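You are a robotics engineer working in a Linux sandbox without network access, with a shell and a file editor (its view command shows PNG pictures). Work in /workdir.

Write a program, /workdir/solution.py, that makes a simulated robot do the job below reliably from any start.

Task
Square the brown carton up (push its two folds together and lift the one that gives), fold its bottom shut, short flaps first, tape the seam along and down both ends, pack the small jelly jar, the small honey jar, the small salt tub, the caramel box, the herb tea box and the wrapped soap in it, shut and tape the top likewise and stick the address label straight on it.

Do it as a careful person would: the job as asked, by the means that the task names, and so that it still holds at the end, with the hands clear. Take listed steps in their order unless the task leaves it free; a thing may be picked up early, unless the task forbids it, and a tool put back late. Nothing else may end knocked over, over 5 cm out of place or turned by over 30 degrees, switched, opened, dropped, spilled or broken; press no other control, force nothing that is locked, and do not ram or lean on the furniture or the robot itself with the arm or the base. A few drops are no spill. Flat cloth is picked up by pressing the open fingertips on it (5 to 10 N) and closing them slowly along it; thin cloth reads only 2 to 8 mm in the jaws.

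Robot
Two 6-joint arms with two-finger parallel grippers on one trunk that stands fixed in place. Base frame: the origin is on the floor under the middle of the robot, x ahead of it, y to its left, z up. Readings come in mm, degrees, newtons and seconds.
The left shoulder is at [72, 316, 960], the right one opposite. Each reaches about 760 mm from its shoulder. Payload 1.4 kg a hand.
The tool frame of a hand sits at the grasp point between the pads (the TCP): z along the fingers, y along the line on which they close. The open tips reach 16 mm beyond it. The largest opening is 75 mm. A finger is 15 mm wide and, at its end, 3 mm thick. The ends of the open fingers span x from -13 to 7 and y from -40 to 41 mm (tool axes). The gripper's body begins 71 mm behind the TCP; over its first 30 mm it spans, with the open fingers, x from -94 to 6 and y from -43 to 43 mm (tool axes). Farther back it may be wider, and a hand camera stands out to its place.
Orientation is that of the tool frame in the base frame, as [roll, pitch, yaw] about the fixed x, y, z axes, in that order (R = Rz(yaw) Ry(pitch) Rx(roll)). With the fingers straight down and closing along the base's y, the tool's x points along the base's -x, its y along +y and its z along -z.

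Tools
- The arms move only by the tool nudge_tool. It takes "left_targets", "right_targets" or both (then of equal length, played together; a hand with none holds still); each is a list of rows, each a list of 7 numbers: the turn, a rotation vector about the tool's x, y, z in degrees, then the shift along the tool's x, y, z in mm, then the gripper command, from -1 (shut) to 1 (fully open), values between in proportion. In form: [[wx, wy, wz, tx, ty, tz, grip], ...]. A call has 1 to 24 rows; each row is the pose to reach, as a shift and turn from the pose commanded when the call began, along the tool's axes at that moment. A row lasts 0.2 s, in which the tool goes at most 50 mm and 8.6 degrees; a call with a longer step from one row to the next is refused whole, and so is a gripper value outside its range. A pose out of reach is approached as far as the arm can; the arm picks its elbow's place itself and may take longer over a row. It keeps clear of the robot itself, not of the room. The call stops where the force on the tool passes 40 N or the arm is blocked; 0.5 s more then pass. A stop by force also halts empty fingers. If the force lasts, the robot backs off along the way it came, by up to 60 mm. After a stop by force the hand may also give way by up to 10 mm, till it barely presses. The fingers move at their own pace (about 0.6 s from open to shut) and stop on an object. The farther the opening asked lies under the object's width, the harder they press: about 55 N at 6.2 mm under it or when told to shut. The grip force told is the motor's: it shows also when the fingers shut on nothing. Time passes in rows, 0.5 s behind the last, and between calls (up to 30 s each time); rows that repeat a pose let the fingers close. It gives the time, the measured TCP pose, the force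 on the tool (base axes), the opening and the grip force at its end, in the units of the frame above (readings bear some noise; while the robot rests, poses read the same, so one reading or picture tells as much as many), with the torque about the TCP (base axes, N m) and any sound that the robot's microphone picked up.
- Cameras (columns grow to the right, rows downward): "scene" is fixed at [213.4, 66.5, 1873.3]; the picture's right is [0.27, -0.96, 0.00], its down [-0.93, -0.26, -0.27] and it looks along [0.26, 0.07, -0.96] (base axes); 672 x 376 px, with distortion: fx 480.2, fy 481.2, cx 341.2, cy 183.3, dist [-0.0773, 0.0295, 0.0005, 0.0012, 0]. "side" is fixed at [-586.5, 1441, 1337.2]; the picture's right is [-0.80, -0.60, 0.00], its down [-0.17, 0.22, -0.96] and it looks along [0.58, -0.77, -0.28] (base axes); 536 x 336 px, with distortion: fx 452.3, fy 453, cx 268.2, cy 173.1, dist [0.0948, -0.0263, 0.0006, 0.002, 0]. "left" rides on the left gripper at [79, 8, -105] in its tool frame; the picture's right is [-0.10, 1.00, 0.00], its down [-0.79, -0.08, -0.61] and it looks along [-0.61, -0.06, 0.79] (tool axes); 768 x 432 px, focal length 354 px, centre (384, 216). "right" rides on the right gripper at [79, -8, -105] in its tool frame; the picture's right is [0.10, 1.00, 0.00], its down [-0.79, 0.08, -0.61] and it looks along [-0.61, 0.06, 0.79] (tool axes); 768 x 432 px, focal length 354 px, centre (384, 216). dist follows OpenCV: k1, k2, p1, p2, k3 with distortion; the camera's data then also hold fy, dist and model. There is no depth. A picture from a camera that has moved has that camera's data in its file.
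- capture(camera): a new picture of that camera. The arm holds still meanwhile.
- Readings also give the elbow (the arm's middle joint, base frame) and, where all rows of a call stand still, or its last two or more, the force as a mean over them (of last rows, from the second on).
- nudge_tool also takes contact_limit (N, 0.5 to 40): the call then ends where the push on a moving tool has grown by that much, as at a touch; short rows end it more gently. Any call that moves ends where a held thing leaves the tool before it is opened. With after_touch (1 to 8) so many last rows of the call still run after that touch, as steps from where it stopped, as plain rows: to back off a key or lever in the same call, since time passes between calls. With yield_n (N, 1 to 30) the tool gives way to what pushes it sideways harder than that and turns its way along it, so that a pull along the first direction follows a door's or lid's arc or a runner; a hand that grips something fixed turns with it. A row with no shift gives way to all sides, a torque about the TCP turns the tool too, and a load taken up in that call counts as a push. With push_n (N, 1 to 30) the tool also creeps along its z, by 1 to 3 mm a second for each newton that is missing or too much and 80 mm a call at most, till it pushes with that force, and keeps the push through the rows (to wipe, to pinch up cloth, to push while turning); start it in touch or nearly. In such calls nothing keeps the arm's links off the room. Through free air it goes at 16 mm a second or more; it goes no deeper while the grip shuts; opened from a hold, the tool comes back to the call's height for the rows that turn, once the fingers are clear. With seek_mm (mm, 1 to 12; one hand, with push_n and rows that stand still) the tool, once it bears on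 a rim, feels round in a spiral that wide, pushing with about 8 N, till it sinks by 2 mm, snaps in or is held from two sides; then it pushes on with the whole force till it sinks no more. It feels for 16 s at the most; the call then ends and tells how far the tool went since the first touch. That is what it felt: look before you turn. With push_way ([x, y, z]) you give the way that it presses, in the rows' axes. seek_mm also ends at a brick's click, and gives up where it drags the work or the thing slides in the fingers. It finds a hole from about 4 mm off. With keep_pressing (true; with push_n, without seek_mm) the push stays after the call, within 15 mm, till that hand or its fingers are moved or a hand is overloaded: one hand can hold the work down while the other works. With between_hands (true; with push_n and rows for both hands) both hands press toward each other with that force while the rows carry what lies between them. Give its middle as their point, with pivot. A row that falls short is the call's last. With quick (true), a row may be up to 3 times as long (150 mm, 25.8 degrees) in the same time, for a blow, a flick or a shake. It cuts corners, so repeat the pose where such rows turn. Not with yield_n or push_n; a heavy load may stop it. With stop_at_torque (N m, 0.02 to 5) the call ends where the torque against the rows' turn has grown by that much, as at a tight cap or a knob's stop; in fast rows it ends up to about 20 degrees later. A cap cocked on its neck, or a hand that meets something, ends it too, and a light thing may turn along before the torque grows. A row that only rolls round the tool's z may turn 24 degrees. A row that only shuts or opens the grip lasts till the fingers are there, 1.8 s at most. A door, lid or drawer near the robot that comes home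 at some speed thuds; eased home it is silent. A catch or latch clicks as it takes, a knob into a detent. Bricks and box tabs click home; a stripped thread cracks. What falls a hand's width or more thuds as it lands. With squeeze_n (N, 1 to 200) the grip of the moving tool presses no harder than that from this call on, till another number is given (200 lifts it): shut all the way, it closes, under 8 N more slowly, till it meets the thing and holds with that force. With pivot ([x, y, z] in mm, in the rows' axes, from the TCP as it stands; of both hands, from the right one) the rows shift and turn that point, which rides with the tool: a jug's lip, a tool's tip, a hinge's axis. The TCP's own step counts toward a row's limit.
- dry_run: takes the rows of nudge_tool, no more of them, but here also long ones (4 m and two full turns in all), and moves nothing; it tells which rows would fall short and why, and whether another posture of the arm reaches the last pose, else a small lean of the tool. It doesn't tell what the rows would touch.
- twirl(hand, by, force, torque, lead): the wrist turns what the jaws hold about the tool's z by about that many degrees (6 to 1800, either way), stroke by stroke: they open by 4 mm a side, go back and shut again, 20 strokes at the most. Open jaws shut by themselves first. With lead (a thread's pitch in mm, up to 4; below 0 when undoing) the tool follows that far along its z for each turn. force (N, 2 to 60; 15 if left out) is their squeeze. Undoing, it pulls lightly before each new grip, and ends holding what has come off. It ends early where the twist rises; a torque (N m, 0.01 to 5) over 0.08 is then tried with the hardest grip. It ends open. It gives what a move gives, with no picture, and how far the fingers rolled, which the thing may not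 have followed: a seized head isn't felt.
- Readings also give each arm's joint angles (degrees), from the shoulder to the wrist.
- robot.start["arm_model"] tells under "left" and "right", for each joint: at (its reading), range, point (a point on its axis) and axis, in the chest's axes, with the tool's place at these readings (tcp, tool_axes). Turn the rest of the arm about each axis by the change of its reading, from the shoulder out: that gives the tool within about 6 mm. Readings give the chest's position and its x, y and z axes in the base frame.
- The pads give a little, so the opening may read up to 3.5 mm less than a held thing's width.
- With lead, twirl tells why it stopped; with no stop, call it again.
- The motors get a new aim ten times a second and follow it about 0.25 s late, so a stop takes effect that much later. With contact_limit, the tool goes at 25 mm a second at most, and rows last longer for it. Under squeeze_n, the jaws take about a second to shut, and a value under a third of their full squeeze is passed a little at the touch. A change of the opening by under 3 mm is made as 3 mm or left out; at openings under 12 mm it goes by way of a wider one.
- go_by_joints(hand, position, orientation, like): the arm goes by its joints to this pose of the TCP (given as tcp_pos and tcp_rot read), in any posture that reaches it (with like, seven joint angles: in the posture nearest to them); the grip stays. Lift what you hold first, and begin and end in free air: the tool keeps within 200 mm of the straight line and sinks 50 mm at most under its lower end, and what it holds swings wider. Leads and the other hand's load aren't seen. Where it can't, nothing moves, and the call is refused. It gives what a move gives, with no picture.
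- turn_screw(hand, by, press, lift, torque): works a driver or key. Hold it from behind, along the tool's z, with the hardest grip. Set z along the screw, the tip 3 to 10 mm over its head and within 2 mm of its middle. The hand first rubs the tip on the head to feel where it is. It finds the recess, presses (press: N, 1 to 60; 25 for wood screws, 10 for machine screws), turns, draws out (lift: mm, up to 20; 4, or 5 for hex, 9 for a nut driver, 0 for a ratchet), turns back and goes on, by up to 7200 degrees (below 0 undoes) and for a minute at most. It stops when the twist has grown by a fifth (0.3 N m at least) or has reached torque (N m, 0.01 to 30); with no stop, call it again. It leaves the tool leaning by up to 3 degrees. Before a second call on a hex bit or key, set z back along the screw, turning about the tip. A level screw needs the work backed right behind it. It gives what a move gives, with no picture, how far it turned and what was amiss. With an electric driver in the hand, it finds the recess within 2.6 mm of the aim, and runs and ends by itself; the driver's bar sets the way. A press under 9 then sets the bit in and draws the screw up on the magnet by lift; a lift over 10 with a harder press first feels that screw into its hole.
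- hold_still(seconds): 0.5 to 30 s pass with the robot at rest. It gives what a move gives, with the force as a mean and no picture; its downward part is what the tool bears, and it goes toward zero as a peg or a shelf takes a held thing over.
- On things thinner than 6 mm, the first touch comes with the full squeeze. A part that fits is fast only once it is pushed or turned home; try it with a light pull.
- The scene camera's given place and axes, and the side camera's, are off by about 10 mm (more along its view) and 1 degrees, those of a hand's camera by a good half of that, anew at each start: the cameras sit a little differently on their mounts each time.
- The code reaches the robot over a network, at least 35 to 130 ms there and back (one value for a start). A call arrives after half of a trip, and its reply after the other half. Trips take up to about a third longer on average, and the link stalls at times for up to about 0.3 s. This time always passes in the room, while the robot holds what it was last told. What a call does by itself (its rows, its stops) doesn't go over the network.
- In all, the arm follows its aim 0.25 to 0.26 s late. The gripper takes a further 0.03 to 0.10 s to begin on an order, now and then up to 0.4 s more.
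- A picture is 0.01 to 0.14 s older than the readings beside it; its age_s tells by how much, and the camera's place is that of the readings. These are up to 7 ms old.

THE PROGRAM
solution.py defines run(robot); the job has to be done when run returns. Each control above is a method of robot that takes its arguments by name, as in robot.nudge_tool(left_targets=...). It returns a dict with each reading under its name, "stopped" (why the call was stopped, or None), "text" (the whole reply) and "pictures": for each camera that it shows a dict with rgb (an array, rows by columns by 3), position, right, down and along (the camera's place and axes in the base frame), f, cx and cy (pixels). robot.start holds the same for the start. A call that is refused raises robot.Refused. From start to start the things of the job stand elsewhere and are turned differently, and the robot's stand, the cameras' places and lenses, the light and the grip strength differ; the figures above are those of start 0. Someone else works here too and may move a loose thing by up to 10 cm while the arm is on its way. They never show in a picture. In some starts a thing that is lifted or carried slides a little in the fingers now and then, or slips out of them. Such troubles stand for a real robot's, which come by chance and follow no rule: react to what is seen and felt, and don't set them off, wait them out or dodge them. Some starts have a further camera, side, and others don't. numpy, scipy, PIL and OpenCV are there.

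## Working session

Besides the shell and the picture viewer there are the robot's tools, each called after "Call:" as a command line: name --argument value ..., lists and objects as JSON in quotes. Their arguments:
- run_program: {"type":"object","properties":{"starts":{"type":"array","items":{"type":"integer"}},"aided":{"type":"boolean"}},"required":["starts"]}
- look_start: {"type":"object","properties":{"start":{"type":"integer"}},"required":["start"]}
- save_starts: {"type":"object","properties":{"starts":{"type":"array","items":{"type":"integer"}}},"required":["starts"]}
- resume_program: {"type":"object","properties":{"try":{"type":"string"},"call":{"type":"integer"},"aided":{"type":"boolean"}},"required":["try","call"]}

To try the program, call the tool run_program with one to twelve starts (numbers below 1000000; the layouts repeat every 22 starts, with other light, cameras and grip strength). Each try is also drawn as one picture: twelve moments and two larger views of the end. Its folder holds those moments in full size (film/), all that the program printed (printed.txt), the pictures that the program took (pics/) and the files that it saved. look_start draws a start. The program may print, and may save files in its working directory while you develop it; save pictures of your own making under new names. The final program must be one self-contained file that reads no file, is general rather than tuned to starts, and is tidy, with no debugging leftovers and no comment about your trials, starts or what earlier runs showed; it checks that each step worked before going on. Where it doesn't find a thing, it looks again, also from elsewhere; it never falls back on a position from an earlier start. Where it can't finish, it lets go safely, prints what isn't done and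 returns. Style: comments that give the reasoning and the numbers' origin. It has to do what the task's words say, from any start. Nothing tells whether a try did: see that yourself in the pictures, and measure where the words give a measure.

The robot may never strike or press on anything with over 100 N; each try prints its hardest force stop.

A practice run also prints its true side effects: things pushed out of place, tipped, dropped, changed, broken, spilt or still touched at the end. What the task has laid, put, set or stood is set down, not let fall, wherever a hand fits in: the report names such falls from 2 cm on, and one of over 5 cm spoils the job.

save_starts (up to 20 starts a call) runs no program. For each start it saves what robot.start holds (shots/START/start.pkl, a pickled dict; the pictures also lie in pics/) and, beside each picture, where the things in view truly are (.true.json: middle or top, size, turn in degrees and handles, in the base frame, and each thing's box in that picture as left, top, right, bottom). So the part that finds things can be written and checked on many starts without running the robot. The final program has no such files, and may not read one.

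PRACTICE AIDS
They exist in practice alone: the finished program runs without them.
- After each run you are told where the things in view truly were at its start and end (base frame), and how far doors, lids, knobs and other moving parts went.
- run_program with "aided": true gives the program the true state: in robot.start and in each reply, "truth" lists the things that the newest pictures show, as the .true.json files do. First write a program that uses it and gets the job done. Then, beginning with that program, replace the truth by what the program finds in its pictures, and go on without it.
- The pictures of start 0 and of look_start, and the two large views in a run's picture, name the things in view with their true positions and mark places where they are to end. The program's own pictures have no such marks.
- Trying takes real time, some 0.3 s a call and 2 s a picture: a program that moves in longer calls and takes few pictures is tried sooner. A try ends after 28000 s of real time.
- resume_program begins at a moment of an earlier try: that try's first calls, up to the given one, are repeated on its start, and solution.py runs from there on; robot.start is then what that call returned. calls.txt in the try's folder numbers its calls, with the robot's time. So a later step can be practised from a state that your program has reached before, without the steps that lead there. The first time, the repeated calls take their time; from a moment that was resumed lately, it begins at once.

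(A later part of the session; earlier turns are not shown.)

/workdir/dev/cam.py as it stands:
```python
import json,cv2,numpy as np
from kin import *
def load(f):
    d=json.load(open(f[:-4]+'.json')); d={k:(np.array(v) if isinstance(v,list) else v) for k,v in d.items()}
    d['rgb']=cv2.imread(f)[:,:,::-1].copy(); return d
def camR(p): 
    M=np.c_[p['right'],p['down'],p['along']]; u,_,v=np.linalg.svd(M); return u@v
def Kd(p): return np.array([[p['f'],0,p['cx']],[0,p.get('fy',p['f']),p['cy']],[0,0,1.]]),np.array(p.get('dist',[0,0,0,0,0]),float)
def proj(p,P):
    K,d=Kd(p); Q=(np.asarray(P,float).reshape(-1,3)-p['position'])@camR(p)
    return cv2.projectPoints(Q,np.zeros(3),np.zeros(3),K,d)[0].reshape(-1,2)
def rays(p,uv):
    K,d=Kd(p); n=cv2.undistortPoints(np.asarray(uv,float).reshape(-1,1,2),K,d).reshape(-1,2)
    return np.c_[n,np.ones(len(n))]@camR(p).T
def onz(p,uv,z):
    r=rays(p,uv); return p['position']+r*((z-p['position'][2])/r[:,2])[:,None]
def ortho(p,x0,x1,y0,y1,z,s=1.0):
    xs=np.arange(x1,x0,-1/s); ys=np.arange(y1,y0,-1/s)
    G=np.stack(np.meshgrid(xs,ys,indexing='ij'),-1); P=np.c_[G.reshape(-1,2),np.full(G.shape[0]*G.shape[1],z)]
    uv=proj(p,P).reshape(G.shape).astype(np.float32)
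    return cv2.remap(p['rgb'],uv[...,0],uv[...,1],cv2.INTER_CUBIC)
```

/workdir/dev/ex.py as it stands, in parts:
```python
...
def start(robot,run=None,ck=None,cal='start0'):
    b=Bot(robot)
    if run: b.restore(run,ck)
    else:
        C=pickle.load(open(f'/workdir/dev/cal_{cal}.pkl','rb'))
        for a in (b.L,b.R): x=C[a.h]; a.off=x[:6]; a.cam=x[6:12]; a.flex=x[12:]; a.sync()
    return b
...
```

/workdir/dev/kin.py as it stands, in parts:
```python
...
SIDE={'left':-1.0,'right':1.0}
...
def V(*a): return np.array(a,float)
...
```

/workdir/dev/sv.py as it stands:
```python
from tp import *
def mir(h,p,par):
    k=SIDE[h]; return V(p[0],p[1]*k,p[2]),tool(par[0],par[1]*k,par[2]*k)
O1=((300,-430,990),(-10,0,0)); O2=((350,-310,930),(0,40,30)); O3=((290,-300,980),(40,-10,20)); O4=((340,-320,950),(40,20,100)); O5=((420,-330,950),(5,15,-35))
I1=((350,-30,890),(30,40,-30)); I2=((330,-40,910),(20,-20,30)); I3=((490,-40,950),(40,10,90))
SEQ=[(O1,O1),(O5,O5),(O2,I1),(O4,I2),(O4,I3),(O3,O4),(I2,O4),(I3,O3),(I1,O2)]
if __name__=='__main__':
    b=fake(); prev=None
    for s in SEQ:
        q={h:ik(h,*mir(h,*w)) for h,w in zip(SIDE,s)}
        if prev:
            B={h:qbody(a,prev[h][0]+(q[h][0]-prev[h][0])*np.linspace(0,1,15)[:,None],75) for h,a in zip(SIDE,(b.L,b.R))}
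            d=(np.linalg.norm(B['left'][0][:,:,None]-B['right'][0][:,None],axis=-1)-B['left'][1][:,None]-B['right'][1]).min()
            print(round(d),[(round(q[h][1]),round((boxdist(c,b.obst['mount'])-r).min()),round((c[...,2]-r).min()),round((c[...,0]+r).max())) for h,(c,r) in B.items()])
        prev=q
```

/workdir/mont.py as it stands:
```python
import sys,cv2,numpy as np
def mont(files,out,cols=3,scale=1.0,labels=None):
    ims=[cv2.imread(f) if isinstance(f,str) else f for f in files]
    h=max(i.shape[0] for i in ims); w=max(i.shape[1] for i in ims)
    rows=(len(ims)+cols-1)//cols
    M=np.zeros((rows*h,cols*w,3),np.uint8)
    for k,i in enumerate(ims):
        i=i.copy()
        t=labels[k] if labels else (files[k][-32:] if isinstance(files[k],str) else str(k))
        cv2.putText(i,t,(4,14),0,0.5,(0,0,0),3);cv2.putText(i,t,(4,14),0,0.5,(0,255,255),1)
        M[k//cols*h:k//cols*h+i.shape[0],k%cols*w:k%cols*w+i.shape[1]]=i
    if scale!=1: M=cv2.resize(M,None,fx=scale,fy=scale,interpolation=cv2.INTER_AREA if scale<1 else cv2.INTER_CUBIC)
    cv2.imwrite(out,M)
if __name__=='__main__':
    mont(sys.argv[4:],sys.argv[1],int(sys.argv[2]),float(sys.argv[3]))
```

Call:
run_program --starts '[1,5,7,9,14,18]' --aided true

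```text
start 1: the program ran to its end; ended at 30 s after 26 calls; force stops 0; side effects: none; picture: runs/055_start1/film.png
truly, at the start (base frame, mm): brown carton middle [539.0, -40.0, 722.0], turned -100.0 degrees; small jelly jar middle [438.0, 242.0, 751.0], turned -137.0 degrees; brown carton inside top [495.0, -32.0, 798.0], turned -100.0 degrees; small honey jar middle [545.0, 364.0, 751.0], turned -42.0 degrees; small salt tub middle [525.0, 496.0, 750.0], turned 70.0 degrees; caramel box middle [377.0, -52.0, 750.0], turned -107.0 degrees; herb tea box middle [419.0, -373.0, 752.0], turned -89.0 degrees; wrapped soap middle [419.0, -461.0, 737.0], turned -116.0 degrees; address label middle [659.0, 353.0, 795.0], turned -99.0 degrees; brown carton back bottom flap middle [427.0, -173.0, 731.0], turned to 0.0 degrees (shut 90.0, open 0.0); brown carton right bottom flap middle [425.0, -208.0, 724.0], turned to -0.0 degrees (shut 90.0, open 0.0); brown carton front bottom flap middle [452.0, -25.0, 722.0], turned to 0.0 degrees (shut 90.0, open 0.0); brown carton left bottom flap middle [461.0, 9.0, 728.0], turned to 0.0 degrees (shut 90.0, open 0.0); brown carton back wall middle [514.0, -188.0, 731.0], turned to 178.0 degrees (shut 90.0, open 0.0); brown carton left wall middle [545.0, -5.0, 728.0], turned to 2.0 degrees (shut 90.0, open 0.0); brown carton back top flap middle [602.0, -203.0, 731.0], turned to 0.0 degrees (shut 90.0, open 0.0)
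truly, at the end (base frame, mm): brown carton middle [539.0, -40.0, 722.0], turned -100.0 degrees; small jelly jar middle [438.0, 242.0, 751.0], turned -137.0 degrees; brown carton inside top [495.0, -32.0, 798.0], turned -100.0 degrees; small honey jar middle [545.0, 364.0, 751.0], turned -42.0 degrees; small salt tub middle [525.0, 496.0, 750.0], turned 70.0 degrees; caramel box middle [377.0, -52.0, 750.0], turned -107.0 degrees; herb tea box middle [419.0, -373.0, 752.0], turned -89.0 degrees; wrapped soap middle [419.0, -461.0, 737.0], turned -116.0 degrees; address label middle [659.0, 353.0, 795.0], turned -99.0 degrees; brown carton left bottom flap middle [461.0, 9.0, 728.0], turned to 0.0 degrees (shut 90.0, open 0.0); brown carton front bottom flap middle [452.0, -25.0, 722.0], turned to 0.0 degrees (shut 90.0, open 0.0); brown carton right bottom flap middle [425.0, -208.0, 724.0], turned to -0.0 degrees (shut 90.0, open 0.0); brown carton left wall middle [545.0, -5.0, 728.0], turned to 2.0 degrees (shut 90.0, open 0.0); brown carton back bottom flap middle [427.0, -173.0, 731.0], turned to 0.0 degrees (shut 90.0, open 0.0); brown carton right wall middle [508.0, -223.0, 724.0], turned to 2.0 degrees (shut 90.0, open 0.0); brown carton back wall middle [514.0, -188.0, 731.0], turned to 178.0 degrees (shut 90.0, open 0.0)
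truly, parts that move: brown carton back bottom flap turns from 90 (shut) to 0 (open) degrees: 0 at the start, 0 to 0 on the way, 0 at the end; brown carton right bottom flap turns from 90 (shut) to 0 (open) degrees: -0 at the start, -0 to -0 on the way, -0 at the end; brown carton front bottom flap turns from 90 (shut) to 0 (open) degrees: 0 at the start, 0 to 0 on the way, 0 at the end; brown carton left bottom flap turns from 90 (shut) to 0 (open) degrees: 0 at the start, 0 to 0 on the way, 0 at the end; brown carton back wall turns from 90 (shut) to 0 (open) degrees: 178 at the start, 178 to 178 on the way, 178 at the end; brown carton left wall turns from 90 (shut) to 0 (open) degrees: 2 at the start, 2 to 2 on the way, 2 at the end; brown carton back top flap turns from 90 (shut) to 0 (open) degrees: 0 at the start, 0 to 0 on the way, 0 at the end; brown carton right wall turns from 90 (shut) to 0 (open) degrees: 2 at the start, 2 to 2 on the way, 2 at the end
real 57.27494192123413 105.1656653881073 sim 29.8

start 5: the program ran to its end; ended at 30 s after 26 calls; force stops 0; side effects: none; picture: runs/055_start5/film.png
truly, at the start (base frame, mm): brown carton middle [375.0, 41.0, 722.0], turned -71.0 degrees; small jelly jar middle [425.0, 487.0, 751.0], turned -49.0 degrees; brown carton inside top [333.0, 26.0, 798.0], turned -71.0 degrees; small honey jar middle [332.0, 524.0, 751.0], turned 158.0 degrees; small salt tub middle [342.0, 341.0, 750.0], turned 165.0 degrees; caramel box middle [320.0, -279.0, 750.0], turned 98.0 degrees; herb tea box middle [358.0, -371.0, 752.0], turned -66.0 degrees; wrapped soap middle [341.0, -502.0, 737.0], turned -157.0 degrees; address label middle [467.0, 282.0, 795.0], turned -115.0 degrees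; brown carton back bottom flap middle [340.0, -130.0, 731.0], turned to 0.0 degrees (shut 90.0, open 0.0); brown carton front bottom flap middle [291.0, 12.0, 722.0], turned to 0.0 degrees (shut 90.0, open 0.0); brown carton left bottom flap middle [283.0, 46.0, 728.0], turned to 0.0 degrees (shut 90.0, open 0.0); brown carton back wall middle [424.0, -101.0, 731.0], turned to 178.0 degrees (shut 90.0, open 0.0); brown carton left wall middle [364.0, 74.0, 728.0], turned to 2.0 degrees (shut 90.0, open 0.0); label feeder middle [491.0, 270.0, 757.0], turned -115.0 degrees; brown carton back top flap middle [508.0, -72.0, 731.0], turned to 0.0 degrees (shut 90.0, open 0.0)
truly, at the end (base frame, mm): brown carton middle [375.0, 41.0, 722.0], turned -71.0 degrees; small jelly jar middle [425.0, 487.0, 751.0], turned -49.0 degrees; brown carton inside top [333.0, 26.0, 798.0], turned -71.0 degrees; small honey jar middle [332.0, 524.0, 751.0], turned 158.0 degrees; small salt tub middle [342.0, 341.0, 750.0], turned 165.0 degrees; caramel box middle [320.0, -279.0, 750.0], turned 98.0 degrees; herb tea box middle [358.0, -371.0, 752.0], turned -66.0 degrees; wrapped soap middle [341.0, -502.0, 737.0], turned -157.0 degrees; address label middle [467.0, 282.0, 795.0], turned -115.0 degrees; brown carton left wall middle [364.0, 74.0, 728.0], turned to 2.0 degrees (shut 90.0, open 0.0); brown carton left bottom flap middle [283.0, 46.0, 728.0], turned to 0.0 degrees (shut 90.0, open 0.0); brown carton front bottom flap middle [291.0, 12.0, 722.0], turned to 0.0 degrees (shut 90.0, open 0.0); brown carton left top flap middle [444.0, 102.0, 728.0], turned to 0.0 degrees (shut 90.0, open 0.0); brown carton front top flap middle [459.0, 70.0, 722.0], turned to 0.0 degrees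 (shut 90.0, open 0.0); brown carton back wall middle [424.0, -101.0, 731.0], turned to 178.0 degrees (shut 90.0, open 0.0); brown carton back bottom flap middle [340.0, -130.0, 731.0], turned to 0.0 degrees (shut 90.0, open 0.0)
truly, parts that move: brown carton back bottom flap turns from 90 (shut) to 0 (open) degrees: 0 at the start, 0 to 0 on the way, 0 at the end; brown carton front bottom flap turns from 90 (shut) to 0 (open) degrees: 0 at the start, 0 to 0 on the way, 0 at the end; brown carton left bottom flap turns from 90 (shut) to 0 (open) degrees: 0 at the start, 0 to 0 on the way, 0 at the end; brown carton back wall turns from 90 (shut) to 0 (open) degrees: 178 at the start, 178 to 178 on the way, 178 at the end; brown carton left wall turns from 90 (shut) to 0 (open) degrees: 2 at the start, 2 to 2 on the way, 2 at the end; brown carton back top flap turns from 90 (shut) to 0 (open) degrees: 0 at the start, 0 to 0 on the way, 0 at the end; brown carton left top flap turns from 90 (shut) to 0 (open) degrees: 0 at the start, 0 to 0 on the way, 0 at the end; brown carton right bottom flap turns from 90 (shut) to 0 (open) degrees: -0 at the start, -0 to -0 on the way, -0 at the end
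real 56.802756786346436 106.88469505310059 sim 29.7

start 7: the program ran to its end; ended at 27 s after 26 calls; force stops 0; side effects: none; picture: runs/055_start7/film.png
truly, at the start (base frame, mm): brown carton middle [544.0, 194.0, 722.0], turned -102.0 degrees; small jelly jar middle [590.0, 434.0, 751.0], turned 161.0 degrees; brown carton inside top [500.0, 203.0, 798.0], turned -102.0 degrees; small honey jar middle [643.0, 581.0, 751.0], turned 26.0 degrees; small salt tub middle [486.0, 562.0, 750.0], turned 170.0 degrees; caramel box middle [494.0, -109.0, 750.0], turned 178.0 degrees; herb tea box middle [486.0, -194.0, 752.0], turned -64.0 degrees; wrapped soap middle [491.0, -340.0, 737.0], turned 48.0 degrees; address label middle [747.0, 434.0, 795.0], turned -96.0 degrees; brown carton left bottom flap middle [468.0, 245.0, 728.0], turned to 0.0 degrees (shut 90.0, open 0.0); brown carton front bottom flap middle [457.0, 212.0, 722.0], turned to 0.0 degrees (shut 90.0, open 0.0); brown carton left wall middle [551.0, 228.0, 728.0], turned to 2.0 degrees (shut 90.0, open 0.0); brown carton back bottom flap middle [427.0, 65.0, 731.0], turned to 0.0 degrees (shut 90.0, open 0.0); brown carton right bottom flap middle [423.0, 30.0, 724.0], turned to -0.0 degrees (shut 90.0, open 0.0); brown carton back wall middle [514.0, 47.0, 731.0], turned to 178.0 degrees (shut 90.0, open 0.0); red tape gun middle [700.0, -235.0, 749.0], turned 46.0 degrees
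truly, at the end (base frame, mm): brown carton middle [544.0, 194.0, 722.0], turned -102.0 degrees; small jelly jar middle [590.0, 434.0, 751.0], turned 161.0 degrees; brown carton inside top [500.0, 203.0, 798.0], turned -102.0 degrees; small honey jar middle [643.0, 581.0, 751.0], turned 26.0 degrees; small salt tub middle [486.0, 562.0, 750.0], turned 170.0 degrees; caramel box middle [494.0, -109.0, 750.0], turned 178.0 degrees; herb tea box middle [486.0, -194.0, 752.0], turned -64.0 degrees; wrapped soap middle [491.0, -340.0, 737.0], turned 48.0 degrees; address label middle [747.0, 434.0, 795.0], turned -96.0 degrees; brown carton back bottom flap middle [427.0, 65.0, 731.0], turned to 0.0 degrees (shut 90.0, open 0.0); brown carton right bottom flap middle [423.0, 30.0, 724.0], turned to -0.0 degrees (shut 90.0, open 0.0); brown carton right wall middle [507.0, 12.0, 724.0], turned to 2.0 degrees (shut 90.0, open 0.0); brown carton back wall middle [514.0, 47.0, 731.0], turned to 178.0 degrees (shut 90.0, open 0.0); brown carton front bottom flap middle [457.0, 212.0, 722.0], turned to 0.0 degrees (shut 90.0, open 0.0); brown carton right top flap middle [590.0, -5.0, 724.0], turned to -0.0 degrees (shut 90.0, open 0.0); brown carton left bottom flap middle [468.0, 245.0, 728.0], turned to 0.0 degrees (shut 90.0, open 0.0)
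truly, parts that move: brown carton left bottom flap turns from 90 (shut) to 0 (open) degrees: 0 at the start, 0 to 0 on the way, 0 at the end; brown carton front bottom flap turns from 90 (shut) to 0 (open) degrees: 0 at the start, 0 to 0 on the way, 0 at the end; brown carton left wall turns from 90 (shut) to 0 (open) degrees: 2 at the start, 2 to 2 on the way, 2 at the end; brown carton back bottom flap turns from 90 (shut) to 0 (open) degrees: 0 at the start, 0 to 0 on the way, 0 at the end; brown carton right bottom flap turns from 90 (shut) to 0 (open) degrees: -0 at the start, -0 to -0 on the way, -0 at the end; brown carton back wall turns from 90 (shut) to 0 (open) degrees: 178 at the start, 178 to 178 on the way, 178 at the end; brown carton left top flap turns from 90 (shut) to 0 (open) degrees: 0 at the start, 0 to 0 on the way, 0 at the end; brown carton front top flap turns from 90 (shut) to 0 (open) degrees: 0 at the start, 0 to 0 on the way, 0 at the end
real 81.98522734642029 129.95589518547058 sim 27.1

start 9: the program ran to its end; ended at 30 s after 26 calls; force stops 0; side effects: none; picture: runs/055_start9/film.png
truly, at the start (base frame, mm): brown carton middle [477.0, 170.0, 722.0], turned -54.0 degrees; small jelly jar middle [419.0, 429.0, 751.0], turned -41.0 degrees; brown carton inside top [441.0, 144.0, 798.0], turned -54.0 degrees; small honey jar middle [410.0, 520.0, 751.0], turned 40.0 degrees; small salt tub middle [551.0, 598.0, 750.0], turned -99.0 degrees; caramel box middle [364.0, 2.0, 750.0], turned -71.0 degrees; herb tea box middle [366.0, -135.0, 752.0], turned -157.0 degrees; wrapped soap middle [386.0, -399.0, 737.0], turned -124.0 degrees; address label middle [563.0, 470.0, 795.0], turned -73.0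 degrees; brown carton front bottom flap middle [405.0, 119.0, 722.0], turned to 0.0 degrees (shut 90.0, open 0.0); brown carton left bottom flap middle [388.0, 149.0, 728.0], turned to 0.0 degrees (shut 90.0, open 0.0); brown carton back bottom flap middle [493.0, -3.0, 731.0], turned to 0.0 degrees (shut 90.0, open 0.0); brown carton right bottom flap middle [516.0, -29.0, 724.0], turned to -0.0 degrees (shut 90.0, open 0.0); brown carton left wall middle [457.0, 199.0, 728.0], turned to 2.0 degrees (shut 90.0, open 0.0); brown carton back wall middle [565.0, 49.0, 731.0], turned to 178.0 degrees (shut 90.0, open 0.0); brown carton left top flap middle [526.0, 249.0, 728.0], turned to 0.0 degrees (shut 90.0, open 0.0)
truly, at the end (base frame, mm): brown carton middle [477.0, 170.0, 722.0], turned -54.0 degrees; small jelly jar middle [419.0, 429.0, 751.0], turned -41.0 degrees; brown carton inside top [441.0, 144.0, 798.0], turned -54.0 degrees; small honey jar middle [410.0, 520.0, 751.0], turned 40.0 degrees; small salt tub middle [551.0, 598.0, 750.0], turned -99.0 degrees; caramel box middle [364.0, 2.0, 750.0], turned -71.0 degrees; herb tea box middle [366.0, -135.0, 752.0], turned -157.0 degrees; wrapped soap middle [386.0, -399.0, 737.0], turned -124.0 degrees; address label middle [563.0, 470.0, 795.0], turned -73.0 degrees; brown carton front bottom flap middle [405.0, 119.0, 722.0], turned to 0.0 degrees (shut 90.0, open 0.0); brown carton left bottom flap middle [388.0, 149.0, 728.0], turned to 0.0 degrees (shut 90.0, open 0.0); brown carton back bottom flap middle [493.0, -3.0, 731.0], turned to 0.0 degrees (shut 90.0, open 0.0); brown carton right bottom flap middle [516.0, -29.0, 724.0], turned to -0.0 degrees (shut 90.0, open 0.0); brown carton left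 wall middle [457.0, 199.0, 728.0], turned to 2.0 degrees (shut 90.0, open 0.0); brown carton back wall middle [565.0, 49.0, 731.0], turned to 178.0 degrees (shut 90.0, open 0.0); brown carton left top flap middle [526.0, 249.0, 728.0], turned to 0.0 degrees (shut 90.0, open 0.0)
truly, parts that move: brown carton front bottom flap turns from 90 (shut) to 0 (open) degrees: 0 at the start, 0 to 0 on the way, 0 at the end; brown carton left bottom flap turns from 90 (shut) to 0 (open) degrees: 0 at the start, 0 to 0 on the way, 0 at the end; brown carton back bottom flap turns from 90 (shut) to 0 (open) degrees: 0 at the start, 0 to 0 on the way, 0 at the end; brown carton right bottom flap turns from 90 (shut) to 0 (open) degrees: -0 at the start, -0 to -0 on the way, -0 at the end; brown carton left wall turns from 90 (shut) to 0 (open) degrees: 2 at the start, 2 to 2 on the way, 2 at the end; brown carton back wall turns from 90 (shut) to 0 (open) degrees: 178 at the start, 178 to 178 on the way, 178 at the end; brown carton left top flap turns from 90 (shut) to 0 (open) degrees: 0 at the start, 0 to 0 on the way, 0 at the end; brown carton front top flap turns from 90 (shut) to 0 (open) degrees: 0 at the start, 0 to 0 on the way, 0 at the end
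real 53.40879940986633 102.86923408508301 sim 30.1

start 14: the program ran to its end; ended at 31 s after 26 calls; force stops 0; side effects: none; picture: runs/055_start14/film.png
truly, at the start (base frame, mm): brown carton middle [459.0, 228.0, 722.0], turned -63.0 degrees; small jelly jar middle [320.0, 163.0, 751.0], turned -97.0 degrees; brown carton inside top [419.0, 208.0, 798.0], turned -63.0 degrees; small honey jar middle [337.0, 466.0, 751.0], turned -79.0 degrees; small salt tub middle [395.0, 702.0, 750.0], turned -75.0 degrees; caramel box middle [318.0, 17.0, 750.0], turned -112.0 degrees; herb tea box middle [345.0, -109.0, 752.0], turned 135.0 degrees; wrapped soap middle [372.0, -259.0, 737.0], turned 83.0 degrees; address label middle [450.0, 529.0, 795.0], turned -74.0 degrees; brown carton left bottom flap middle [368.0, 221.0, 728.0], turned to 0.0 degrees (shut 90.0, open 0.0); brown carton back bottom flap middle [447.0, 54.0, 731.0], turned to 0.0 degrees (shut 90.0, open 0.0); brown carton left wall middle [443.0, 259.0, 728.0], turned to 2.0 degrees (shut 90.0, open 0.0); brown carton front bottom flap middle [380.0, 188.0, 722.0], turned to 0.0 degrees (shut 90.0, open 0.0); brown carton right bottom flap middle [466.0, 25.0, 724.0], turned to -0.0 degrees (shut 90.0, open 0.0); brown carton left top flap middle [519.0, 297.0, 728.0], turned to 0.0 degrees (shut 90.0, open 0.0); label feeder middle [475.0, 537.0, 757.0], turned -74.0 degrees
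truly, at the end (base frame, mm): brown carton middle [459.0, 228.0, 722.0], turned -63.0 degrees; small jelly jar middle [320.0, 163.0, 751.0], turned -97.0 degrees; brown carton inside top [419.0, 208.0, 798.0], turned -63.0 degrees; small honey jar middle [337.0, 466.0, 751.0], turned -79.0 degrees; small salt tub middle [395.0, 702.0, 750.0], turned -75.0 degrees; caramel box middle [318.0, 17.0, 750.0], turned -112.0 degrees; herb tea box middle [345.0, -109.0, 752.0], turned 135.0 degrees; wrapped soap middle [372.0, -259.0, 737.0], turned 83.0 degrees; address label middle [450.0, 529.0, 795.0], turned -74.0 degrees; brown carton back bottom flap middle [447.0, 54.0, 731.0], turned to 0.0 degrees (shut 90.0, open 0.0); brown carton right bottom flap middle [466.0, 25.0, 724.0], turned to -0.0 degrees (shut 90.0, open 0.0); brown carton front bottom flap middle [380.0, 188.0, 722.0], turned to 0.0 degrees (shut 90.0, open 0.0); brown carton back wall middle [526.0, 94.0, 731.0], turned to 178.0 degrees (shut 90.0, open 0.0); brown carton left bottom flap middle [368.0, 221.0, 728.0], turned to 0.0 degrees (shut 90.0, open 0.0); brown carton right wall middle [542.0, 62.0, 724.0], turned to 2.0 degrees (shut 90.0, open 0.0); brown carton left wall middle [443.0, 259.0, 728.0], turned to 2.0 degrees (shut 90.0, open 0.0)
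truly, parts that move: brown carton left bottom flap turns from 90 (shut) to 0 (open) degrees: 0 at the start, 0 to 0 on the way, 0 at the end; brown carton back bottom flap turns from 90 (shut) to 0 (open) degrees: 0 at the start, 0 to 0 on the way, 0 at the end; brown carton left wall turns from 90 (shut) to 0 (open) degrees: 2 at the start, 2 to 2 on the way, 2 at the end; brown carton front bottom flap turns from 90 (shut) to 0 (open) degrees: 0 at the start, 0 to 0 on the way, 0 at the end; brown carton right bottom flap turns from 90 (shut) to 0 (open) degrees: -0 at the start, -0 to -0 on the way, -0 at the end; brown carton left top flap turns from 90 (shut) to 0 (open) degrees: 0 at the start, 0 to 0 on the way, 0 at the end; brown carton front top flap turns from 90 (shut) to 0 (open) degrees: 0 at the start, 0 to 0 on the way, 0 at the end; brown carton back wall turns from 90 (shut) to 0 (open) degrees: 178 at the start, 178 to 178 on the way, 178 at the end
real 56.998937368392944 108.68932127952576 sim 30.4

start 18: the program ran to its end; ended at 30 s after 26 calls; force stops 0; side effects: none; picture: runs/055_start18/film.png
truly, at the start (base frame, mm): brown carton middle [401.0, -1.0, 722.0], turned -63.0 degrees; small jelly jar middle [445.0, 200.0, 751.0], turned -51.0 degrees; brown carton inside top [361.0, -22.0, 798.0], turned -63.0 degrees; small honey jar middle [308.0, 252.0, 751.0], turned -37.0 degrees; small salt tub middle [325.0, 332.0, 750.0], turned -88.0 degrees; caramel box middle [330.0, -249.0, 750.0], turned -175.0 degrees; herb tea box middle [310.0, -385.0, 752.0], turned -171.0 degrees; wrapped soap middle [309.0, -497.0, 737.0], turned 147.0 degrees; address label middle [524.0, 322.0, 795.0], turned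 -61.0 degrees; brown carton back bottom flap middle [391.0, -175.0, 731.0], turned to 0.0 degrees (shut 90.0, open 0.0); brown carton front bottom flap middle [322.0, -42.0, 722.0], turned to 0.0 degrees (shut 90.0, open 0.0); brown carton left bottom flap middle [309.0, -9.0, 728.0], turned to 0.0 degrees (shut 90.0, open 0.0); brown carton left wall middle [385.0, 30.0, 728.0], turned to 2.0 degrees (shut 90.0, open 0.0); brown carton left top flap middle [460.0, 69.0, 728.0], turned to 0.0 degrees (shut 90.0, open 0.0); brown carton back wall middle [470.0, -134.0, 731.0], turned to 178.0 degrees (shut 90.0, open 0.0); brown carton front top flap middle [480.0, 39.0, 722.0], turned to 0.0 degrees (shut 90.0, open 0.0)
truly, at the end (base frame, mm): brown carton middle [401.0, -1.0, 722.0], turned -63.0 degrees; small jelly jar middle [445.0, 200.0, 751.0], turned -51.0 degrees; brown carton inside top [361.0, -22.0, 798.0], turned -63.0 degrees; small honey jar middle [308.0, 252.0, 751.0], turned -37.0 degrees; small salt tub middle [325.0, 332.0, 750.0], turned -88.0 degrees; caramel box middle [330.0, -249.0, 750.0], turned -175.0 degrees; herb tea box middle [310.0, -385.0, 752.0], turned -171.0 degrees; address label middle [524.0, 322.0, 795.0], turned -61.0 degrees; brown carton left wall middle [385.0, 30.0, 728.0], turned to 2.0 degrees (shut 90.0, open 0.0); brown carton left bottom flap middle [309.0, -9.0, 728.0], turned to 0.0 degrees (shut 90.0, open 0.0); brown carton front bottom flap middle [322.0, -42.0, 722.0], turned to 0.0 degrees (shut 90.0, open 0.0); brown carton left top flap middle [460.0, 69.0, 728.0], turned to 0.0 degrees (shut 90.0, open 0.0); brown carton front top flap middle [480.0, 39.0, 722.0], turned to 0.0 degrees (shut 90.0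, open 0.0); brown carton right bottom flap middle [410.0, -205.0, 724.0], turned to -0.0 degrees (shut 90.0, open 0.0); brown carton back bottom flap middle [391.0, -175.0, 731.0], turned to 0.0 degrees (shut 90.0, open 0.0); brown carton back wall middle [470.0, -134.0, 731.0], turned to 178.0 degrees (shut 90.0, open 0.0)
truly, parts that move: brown carton back bottom flap turns from 90 (shut) to 0 (open) degrees: 0 at the start, 0 to 0 on the way, 0 at the end; brown carton front bottom flap turns from 90 (shut) to 0 (open) degrees: 0 at the start, 0 to 0 on the way, 0 at the end; brown carton left bottom flap turns from 90 (shut) to 0 (open) degrees: 0 at the start, 0 to 0 on the way, 0 at the end; brown carton left wall turns from 90 (shut) to 0 (open) degrees: 2 at the start, 2 to 2 on the way, 2 at the end; brown carton left top flap turns from 90 (shut) to 0 (open) degrees: 0 at the start, 0 to 0 on the way, 0 at the end; brown carton back wall turns from 90 (shut) to 0 (open) degrees: 178 at the start, 178 to 178 on the way, 178 at the end; brown carton front top flap turns from 90 (shut) to 0 (open) degrees: 0 at the start, 0 to 0 on the way, 0 at the end; brown carton back top flap turns from 90 (shut) to 0 (open) degrees: 0 at the start, 0 to 0 on the way, 0 at the end
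real 86.56581401824951 135.951096534729 sim 29.6
```

```bash
cd /workdir; tail -qn1 runs/05[5-9]*/printed.txt runs/060*/printed.txt
```

```text
real 57.27494192123413 105.1656653881073 sim 29.8
real 56.998937368392944 108.68932127952576 sim 30.4
real 86.56581401824951 135.951096534729 sim 29.6
real 56.802756786346436 106.88469505310059 sim 29.7
real 81.98522734642029 129.95589518547058 sim 27.1
real 53.40879940986633 102.86923408508301 sim 30.1tail: cannot open 'runs/060*/printed.txt' for reading: No such file or directory
```

```bash
cd /workdir
cat > dev/vw.py <<'E'
import sys,glob,os,cv2
sys.path.insert(0,'/workdir')
from mont import mont
# usage: vw.py cols scale RUN[:start,start]|- patterns...   hand pictures are turned upright
cols=int(sys.argv[1]); sc=float(sys.argv[2]); run,_,st=sys.argv[3].partition(':')
if run=='-': run=max(int(os.path.basename(f).split('_')[0]) for f in glob.glob('/workdir/runs/*'))
runs=[f'/workdir/runs/{int(run):03d}_start{s}' for s in st.split(',')] if st else sorted(glob.glob('/workdir/runs/%03d_*'%int(run)))
fs=[]
for r in runs:
    for p in sys.argv[4:] or ['pics/*']:
        p,_,sl=p.partition('@'); g=[f for f in sorted(glob.glob(r+'/'+p)) if f.endswith(('png','jpg'))]
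        fs+=eval(f'g[{sl}]') if sl else g
if not sys.argv[4:]: fs=[f for f in fs if '/000_' not in f]
ims=[]
for f in fs:
    i=cv2.imread(f)
    if f.endswith(('left.png','right.png')): i=i[::-1,::-1].copy()
    ims.append(i)
mont(ims,'/workdir/v/a.png',cols,sc,[f.split('_start')[1].split('/')[0]+':'+os.path.basename(f)[:-4] for f in fs]); print(len(fs))
E
python3 dev/vw.py 4 0.62 55:14
```

```text
17
```

View /workdir/v/a.png

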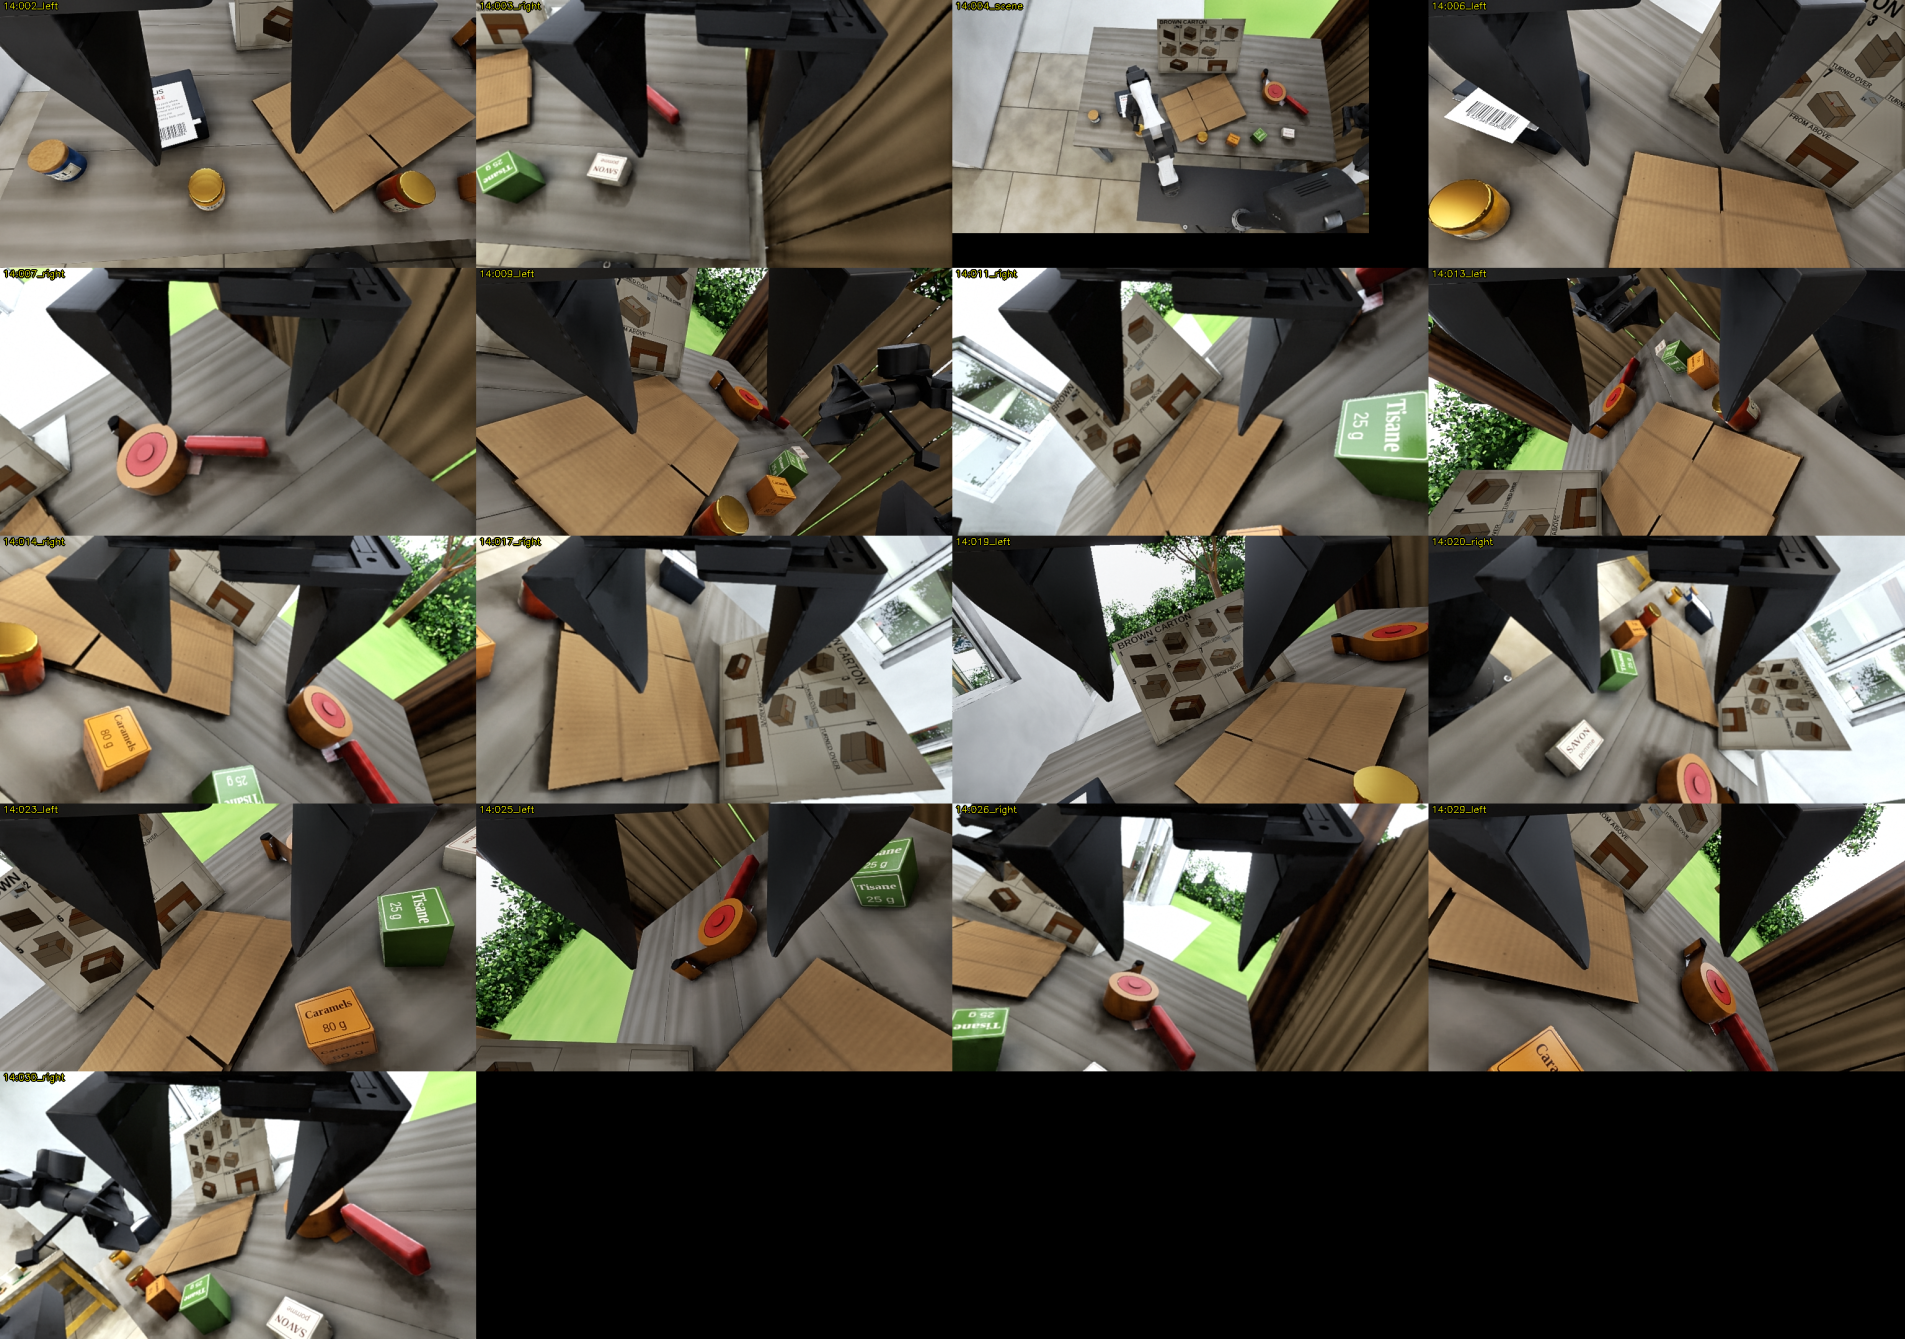

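```bash
cd /workdir; python3 - <<'E'
import sys,json,glob; sys.path.insert(0,'dev')
from cam import *
import pickle
for n in range(26):
    st=pickle.load(open(f'shots/{n}/start.pkl','rb')); o=[]
    for h in SIDE:
        p=st['pictures'][h]; R=Rot.from_euler('xyz',st[h+'_tcp_rot'],degrees=True).as_matrix()
        if n<4: print(n,h,R.T@(np.array(p['position'])-st[h+'_tcp_pos']),(R.T@camR(p)).round(3).ravel().tolist(),p['f'],p['cx'],p.get('dist'),p['rgb'].shape)
        o+=[round(p['f']),'dist' in p,np.array(st[h+'_tcp_pos']).round().astype(int).tolist()]
    s=st['pictures']['scene']; print(n,*o,np.array(s['position']).round(),np.round(s['along'],2).tolist(),round(s['f']),s['rgb'].shape[:2],'side' in st['pictures'])
print(st.keys()); print(st['pictures']['scene'].keys())
E
```

```text
0 left [  79.2    7.6 -104.1] [-0.098, -0.787, -0.61, 0.995, -0.078, -0.06, -0.0, -0.612, 0.79] 353.9 384.0 None (432, 768, 3)
0 right [  78.6   -8.2 -104.7] [0.097, -0.787, -0.609, 0.995, 0.076, 0.061, -0.001, -0.612, 0.791] 353.9 384.0 None (432, 768, 3)
0 354 False [231, 609, 948] 354 False [271, -13, 948] [ 213.   66. 1873.] [0.26, 0.07, -0.96] 480 (376, 672) True
1 left [  79.2    7.8 -104. ] [-0.096, -0.787, -0.61, 0.995, -0.077, -0.057, -0.002, -0.613, 0.79] 353.9 384.0 None (432, 768, 3)
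1 right [  79.9   -7.  -104.4] [0.099, -0.787, -0.609, 0.995, 0.077, 0.062, -0.002, -0.613, 0.79] 353.9 384.0 None (432, 768, 3)
1 354 False [300, 146, 1011] 354 False [312, -115, 948] [ 347. -283. 1824.] [0.1, 0.26, -0.96] 246 (376, 672) True
2 left [  79.7    8.  -104. ] [-0.1, -0.786, -0.61, 0.995, -0.079, -0.061, -0.001, -0.613, 0.79] 353.9 384.0 None (432, 768, 3)
2 right [  78.9   -8.2 -104.2] [0.096, -0.787, -0.61, 0.995, 0.075, 0.059, -0.0, -0.613, 0.79] 353.9 384.0 None (432, 768, 3)
2 354 False [337, 209, 947] 354 False [315, -109, 948] [ 151. -279. 2118.] [0.2, 0.18, -0.96] 466 (376, 672) True
3 left [  79.2    7.9 -104.1] [-0.096, -0.787, -0.61, 0.995, -0.077, -0.058, -0.001, -0.613, 0.79] 353.9 384.0 None (432, 768, 3)
3 right [  79.7   -8.1 -104.6] [0.099, -0.787, -0.61, 0.995, 0.077, 0.061, -0.001, -0.613, 0.79] 353.9 384.0 None (432, 768, 3)
3 354 False [346, 188, 948] 354 False [311, -118, 947] [ 197. -307. 1817.] [0.15, 0.24, -0.96] 299 (376, 672) True
4 354 False [345, 185, 948] 354 False [314, -113, 948] [ 202.   63. 1894.] [0.07, -0.1, -0.99] 259 (376, 672) True
5 354 False [315, 237, 1018] 354 False [263, -69, 974] [  24.  424. 2140.] [0.25, -0.22, -0.94] 459 (376, 672) True
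6 354 False [329, 334, 970] 354 False [386, -433, 945] [ 152. -208. 1798.] [0.25, 0.25, -0.93] 384 (376, 672) True
7 354 False [326, 274, 1030] 354 False [390, -419, 941] [  80.   80. 2162.] [0.35, 0.01, -0.94] 480 (376, 672) True
8 354 False [285, 176, 993] 354 False [268, -42, 947] [ 309.   -1. 1821.] [0.16, 0.04, -0.99] 406 (376, 672) True
9 354 False [304, 375, 990] 354 False [272, -1, 949] [ 284.  245. 1861.] [0.17, -0.06, -0.98] 371 (376, 672) True
10 354 False [167, 537, 969] 354 False [272, 14, 948] [  97.  365. 1825.] [0.3, -0.12, -0.95] 372 (376, 672) True
11 354 False [289, 563, 949] 354 False [321, -96, 948] [  30.  -62. 2156.] [0.3, 0.08, -0.95] 480 (376, 672) True
12 354 False [311, 241, 969] 354 False [271, -33, 948] [ 157. -246. 1854.] [0.18, 0.26, -0.95] 319 (376, 672) True
13 354 False [324, 222, 947] 354 False [326, -71, 948] [  52.  320. 2125.] [0.24, -0.2, -0.95] 480 (376, 672) True
14 354 False [292, 351, 948] 354 False [272, 18, 949] [ -66.  308. 2142.] [0.33, 0.02, -0.94] 480 (376, 672) True
15 354 False [287, 275, 998] 354 False [272, 11, 980] [ 388.  331. 1803.] [0.03, -0.14, -0.99] 299 (376, 672) True
16 354 False [328, 221, 1003] 354 False [268, -54, 998] [ 297.  -53. 1875.] [0.11, 0.22, -0.97] 282 (376, 672) True
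17 354 False [330, 221, 947] 354 False [312, -113, 948] [ 274. -100. 1865.] [0.1, 0.1, -0.99] 370 (376, 672) True
18 354 False [360, 160, 948] 354 False [311, -120, 947] [ 638.  146. 1774.] [-0.28, -0.14, -0.95] 414 (376, 672) True
19 354 False [328, 220, 948] 354 False [318, -100, 948] [ 225.   36. 1823.] [0.2, -0.01, -0.98] 450 (376, 672) True
20 354 False [378, 245, 948] 354 False [327, -71, 948] [ 235. -208. 1750.] [0.23, 0.24, -0.94] 343 (376, 672) True
21 354 False [264, 292, 977] 354 False [388, -423, 948] [ 306.  -39. 1911.] [0.04, 0.21, -0.98] 225 (376, 672) True
22 354 False [290, 267, 1014] 354 False [391, -417, 942] [ 232.  206. 1873.] [0.13, -0.06, -0.99] 328 (376, 672) True
23 354 False [348, 190, 948] 354 False [250, -110, 1020] [ 365. -342. 1805.] [0.11, 0.33, -0.94] 257 (376, 672) True
24 354 False [363, 230, 972] 354 False [264, -67, 970] [ 235.   31. 1810.] [0.28, -0.03, -0.96] 431 (376, 672) True
25 354 False [336, 203, 946] 354 False [320, -91, 948] [ 118. -232. 2181.] [0.16, 0.14, -0.98] 412 (376, 672) True
dict_keys(['stopped', 'text', 'clock', 'left_tcp_pos', 'left_tcp_rot', 'left_wrist_force', 'left_torque', 'left_finger_gap', 'left_gripper_force', 'left_joint angles', 'left_elbow', 'right_tcp_pos', 'right_tcp_rot', 'right_wrist_force', 'right_torque', 'right_finger_gap', 'right_gripper_force', 'right_joint angles', 'right_elbow', 'chest position', 'chest axes', 'pictures', 'arm_model'])
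dict_keys(['position', 'right', 'down', 'along', 'f', 'cx', 'cy', 'fy', 'dist', 'model', 'age_s', 'rgb'])
```

```bash
cd /workdir; python3 - <<'E'
import sys,json,glob; sys.path.insert(0,'dev')
from cam import *
from mont import mont
ims=[]
for s,h in((14,'left'),(14,'right'),(5,'right'),(9,'left')):
    I=np.array([cv2.imread(f) for f in sorted(glob.glob(f'runs/055_start{s}/pics/*_{h}.png'))]).astype(float)
    m=np.sort(I.mean(-1),0)[-2]; im=cv2.cvtColor(np.clip(m*1.6,0,255).astype(np.uint8),cv2.COLOR_GRAY2BGR)
    k=-SIDE[h]; Rc=np.c_[[-.098*k,.995,0],[-.787,-.077*k,-.613],[-.61,-.06*k,.79]]; tc=V(79.3,7.8*k,-104.3)
    for sg in(1,-1):
        for P in[(0,37.5,16),(-8,37.5,16),(0,40,16),(6,37.5,-48),(6,66,-48),(-90,37.5,-50),(-90,66,-50),(-22,37.5,-20),(-22,52,-20),(6,37.5,-71),(-94,45,-71)]:
            Q=(V(P[0],sg*P[1],P[2])-tc)@Rc; u=(Q[:2]/Q[2]*353.9+[384,216]).astype(int); cv2.circle(im,tuple(u),3,(0,0,255),-1); cv2.putText(im,str(P),tuple(u+3),0,.35,(0,255,0))
    ims.append(im)
mont(ims,'v/a.png',2,1.2)
E
```

```text
(no output)
```

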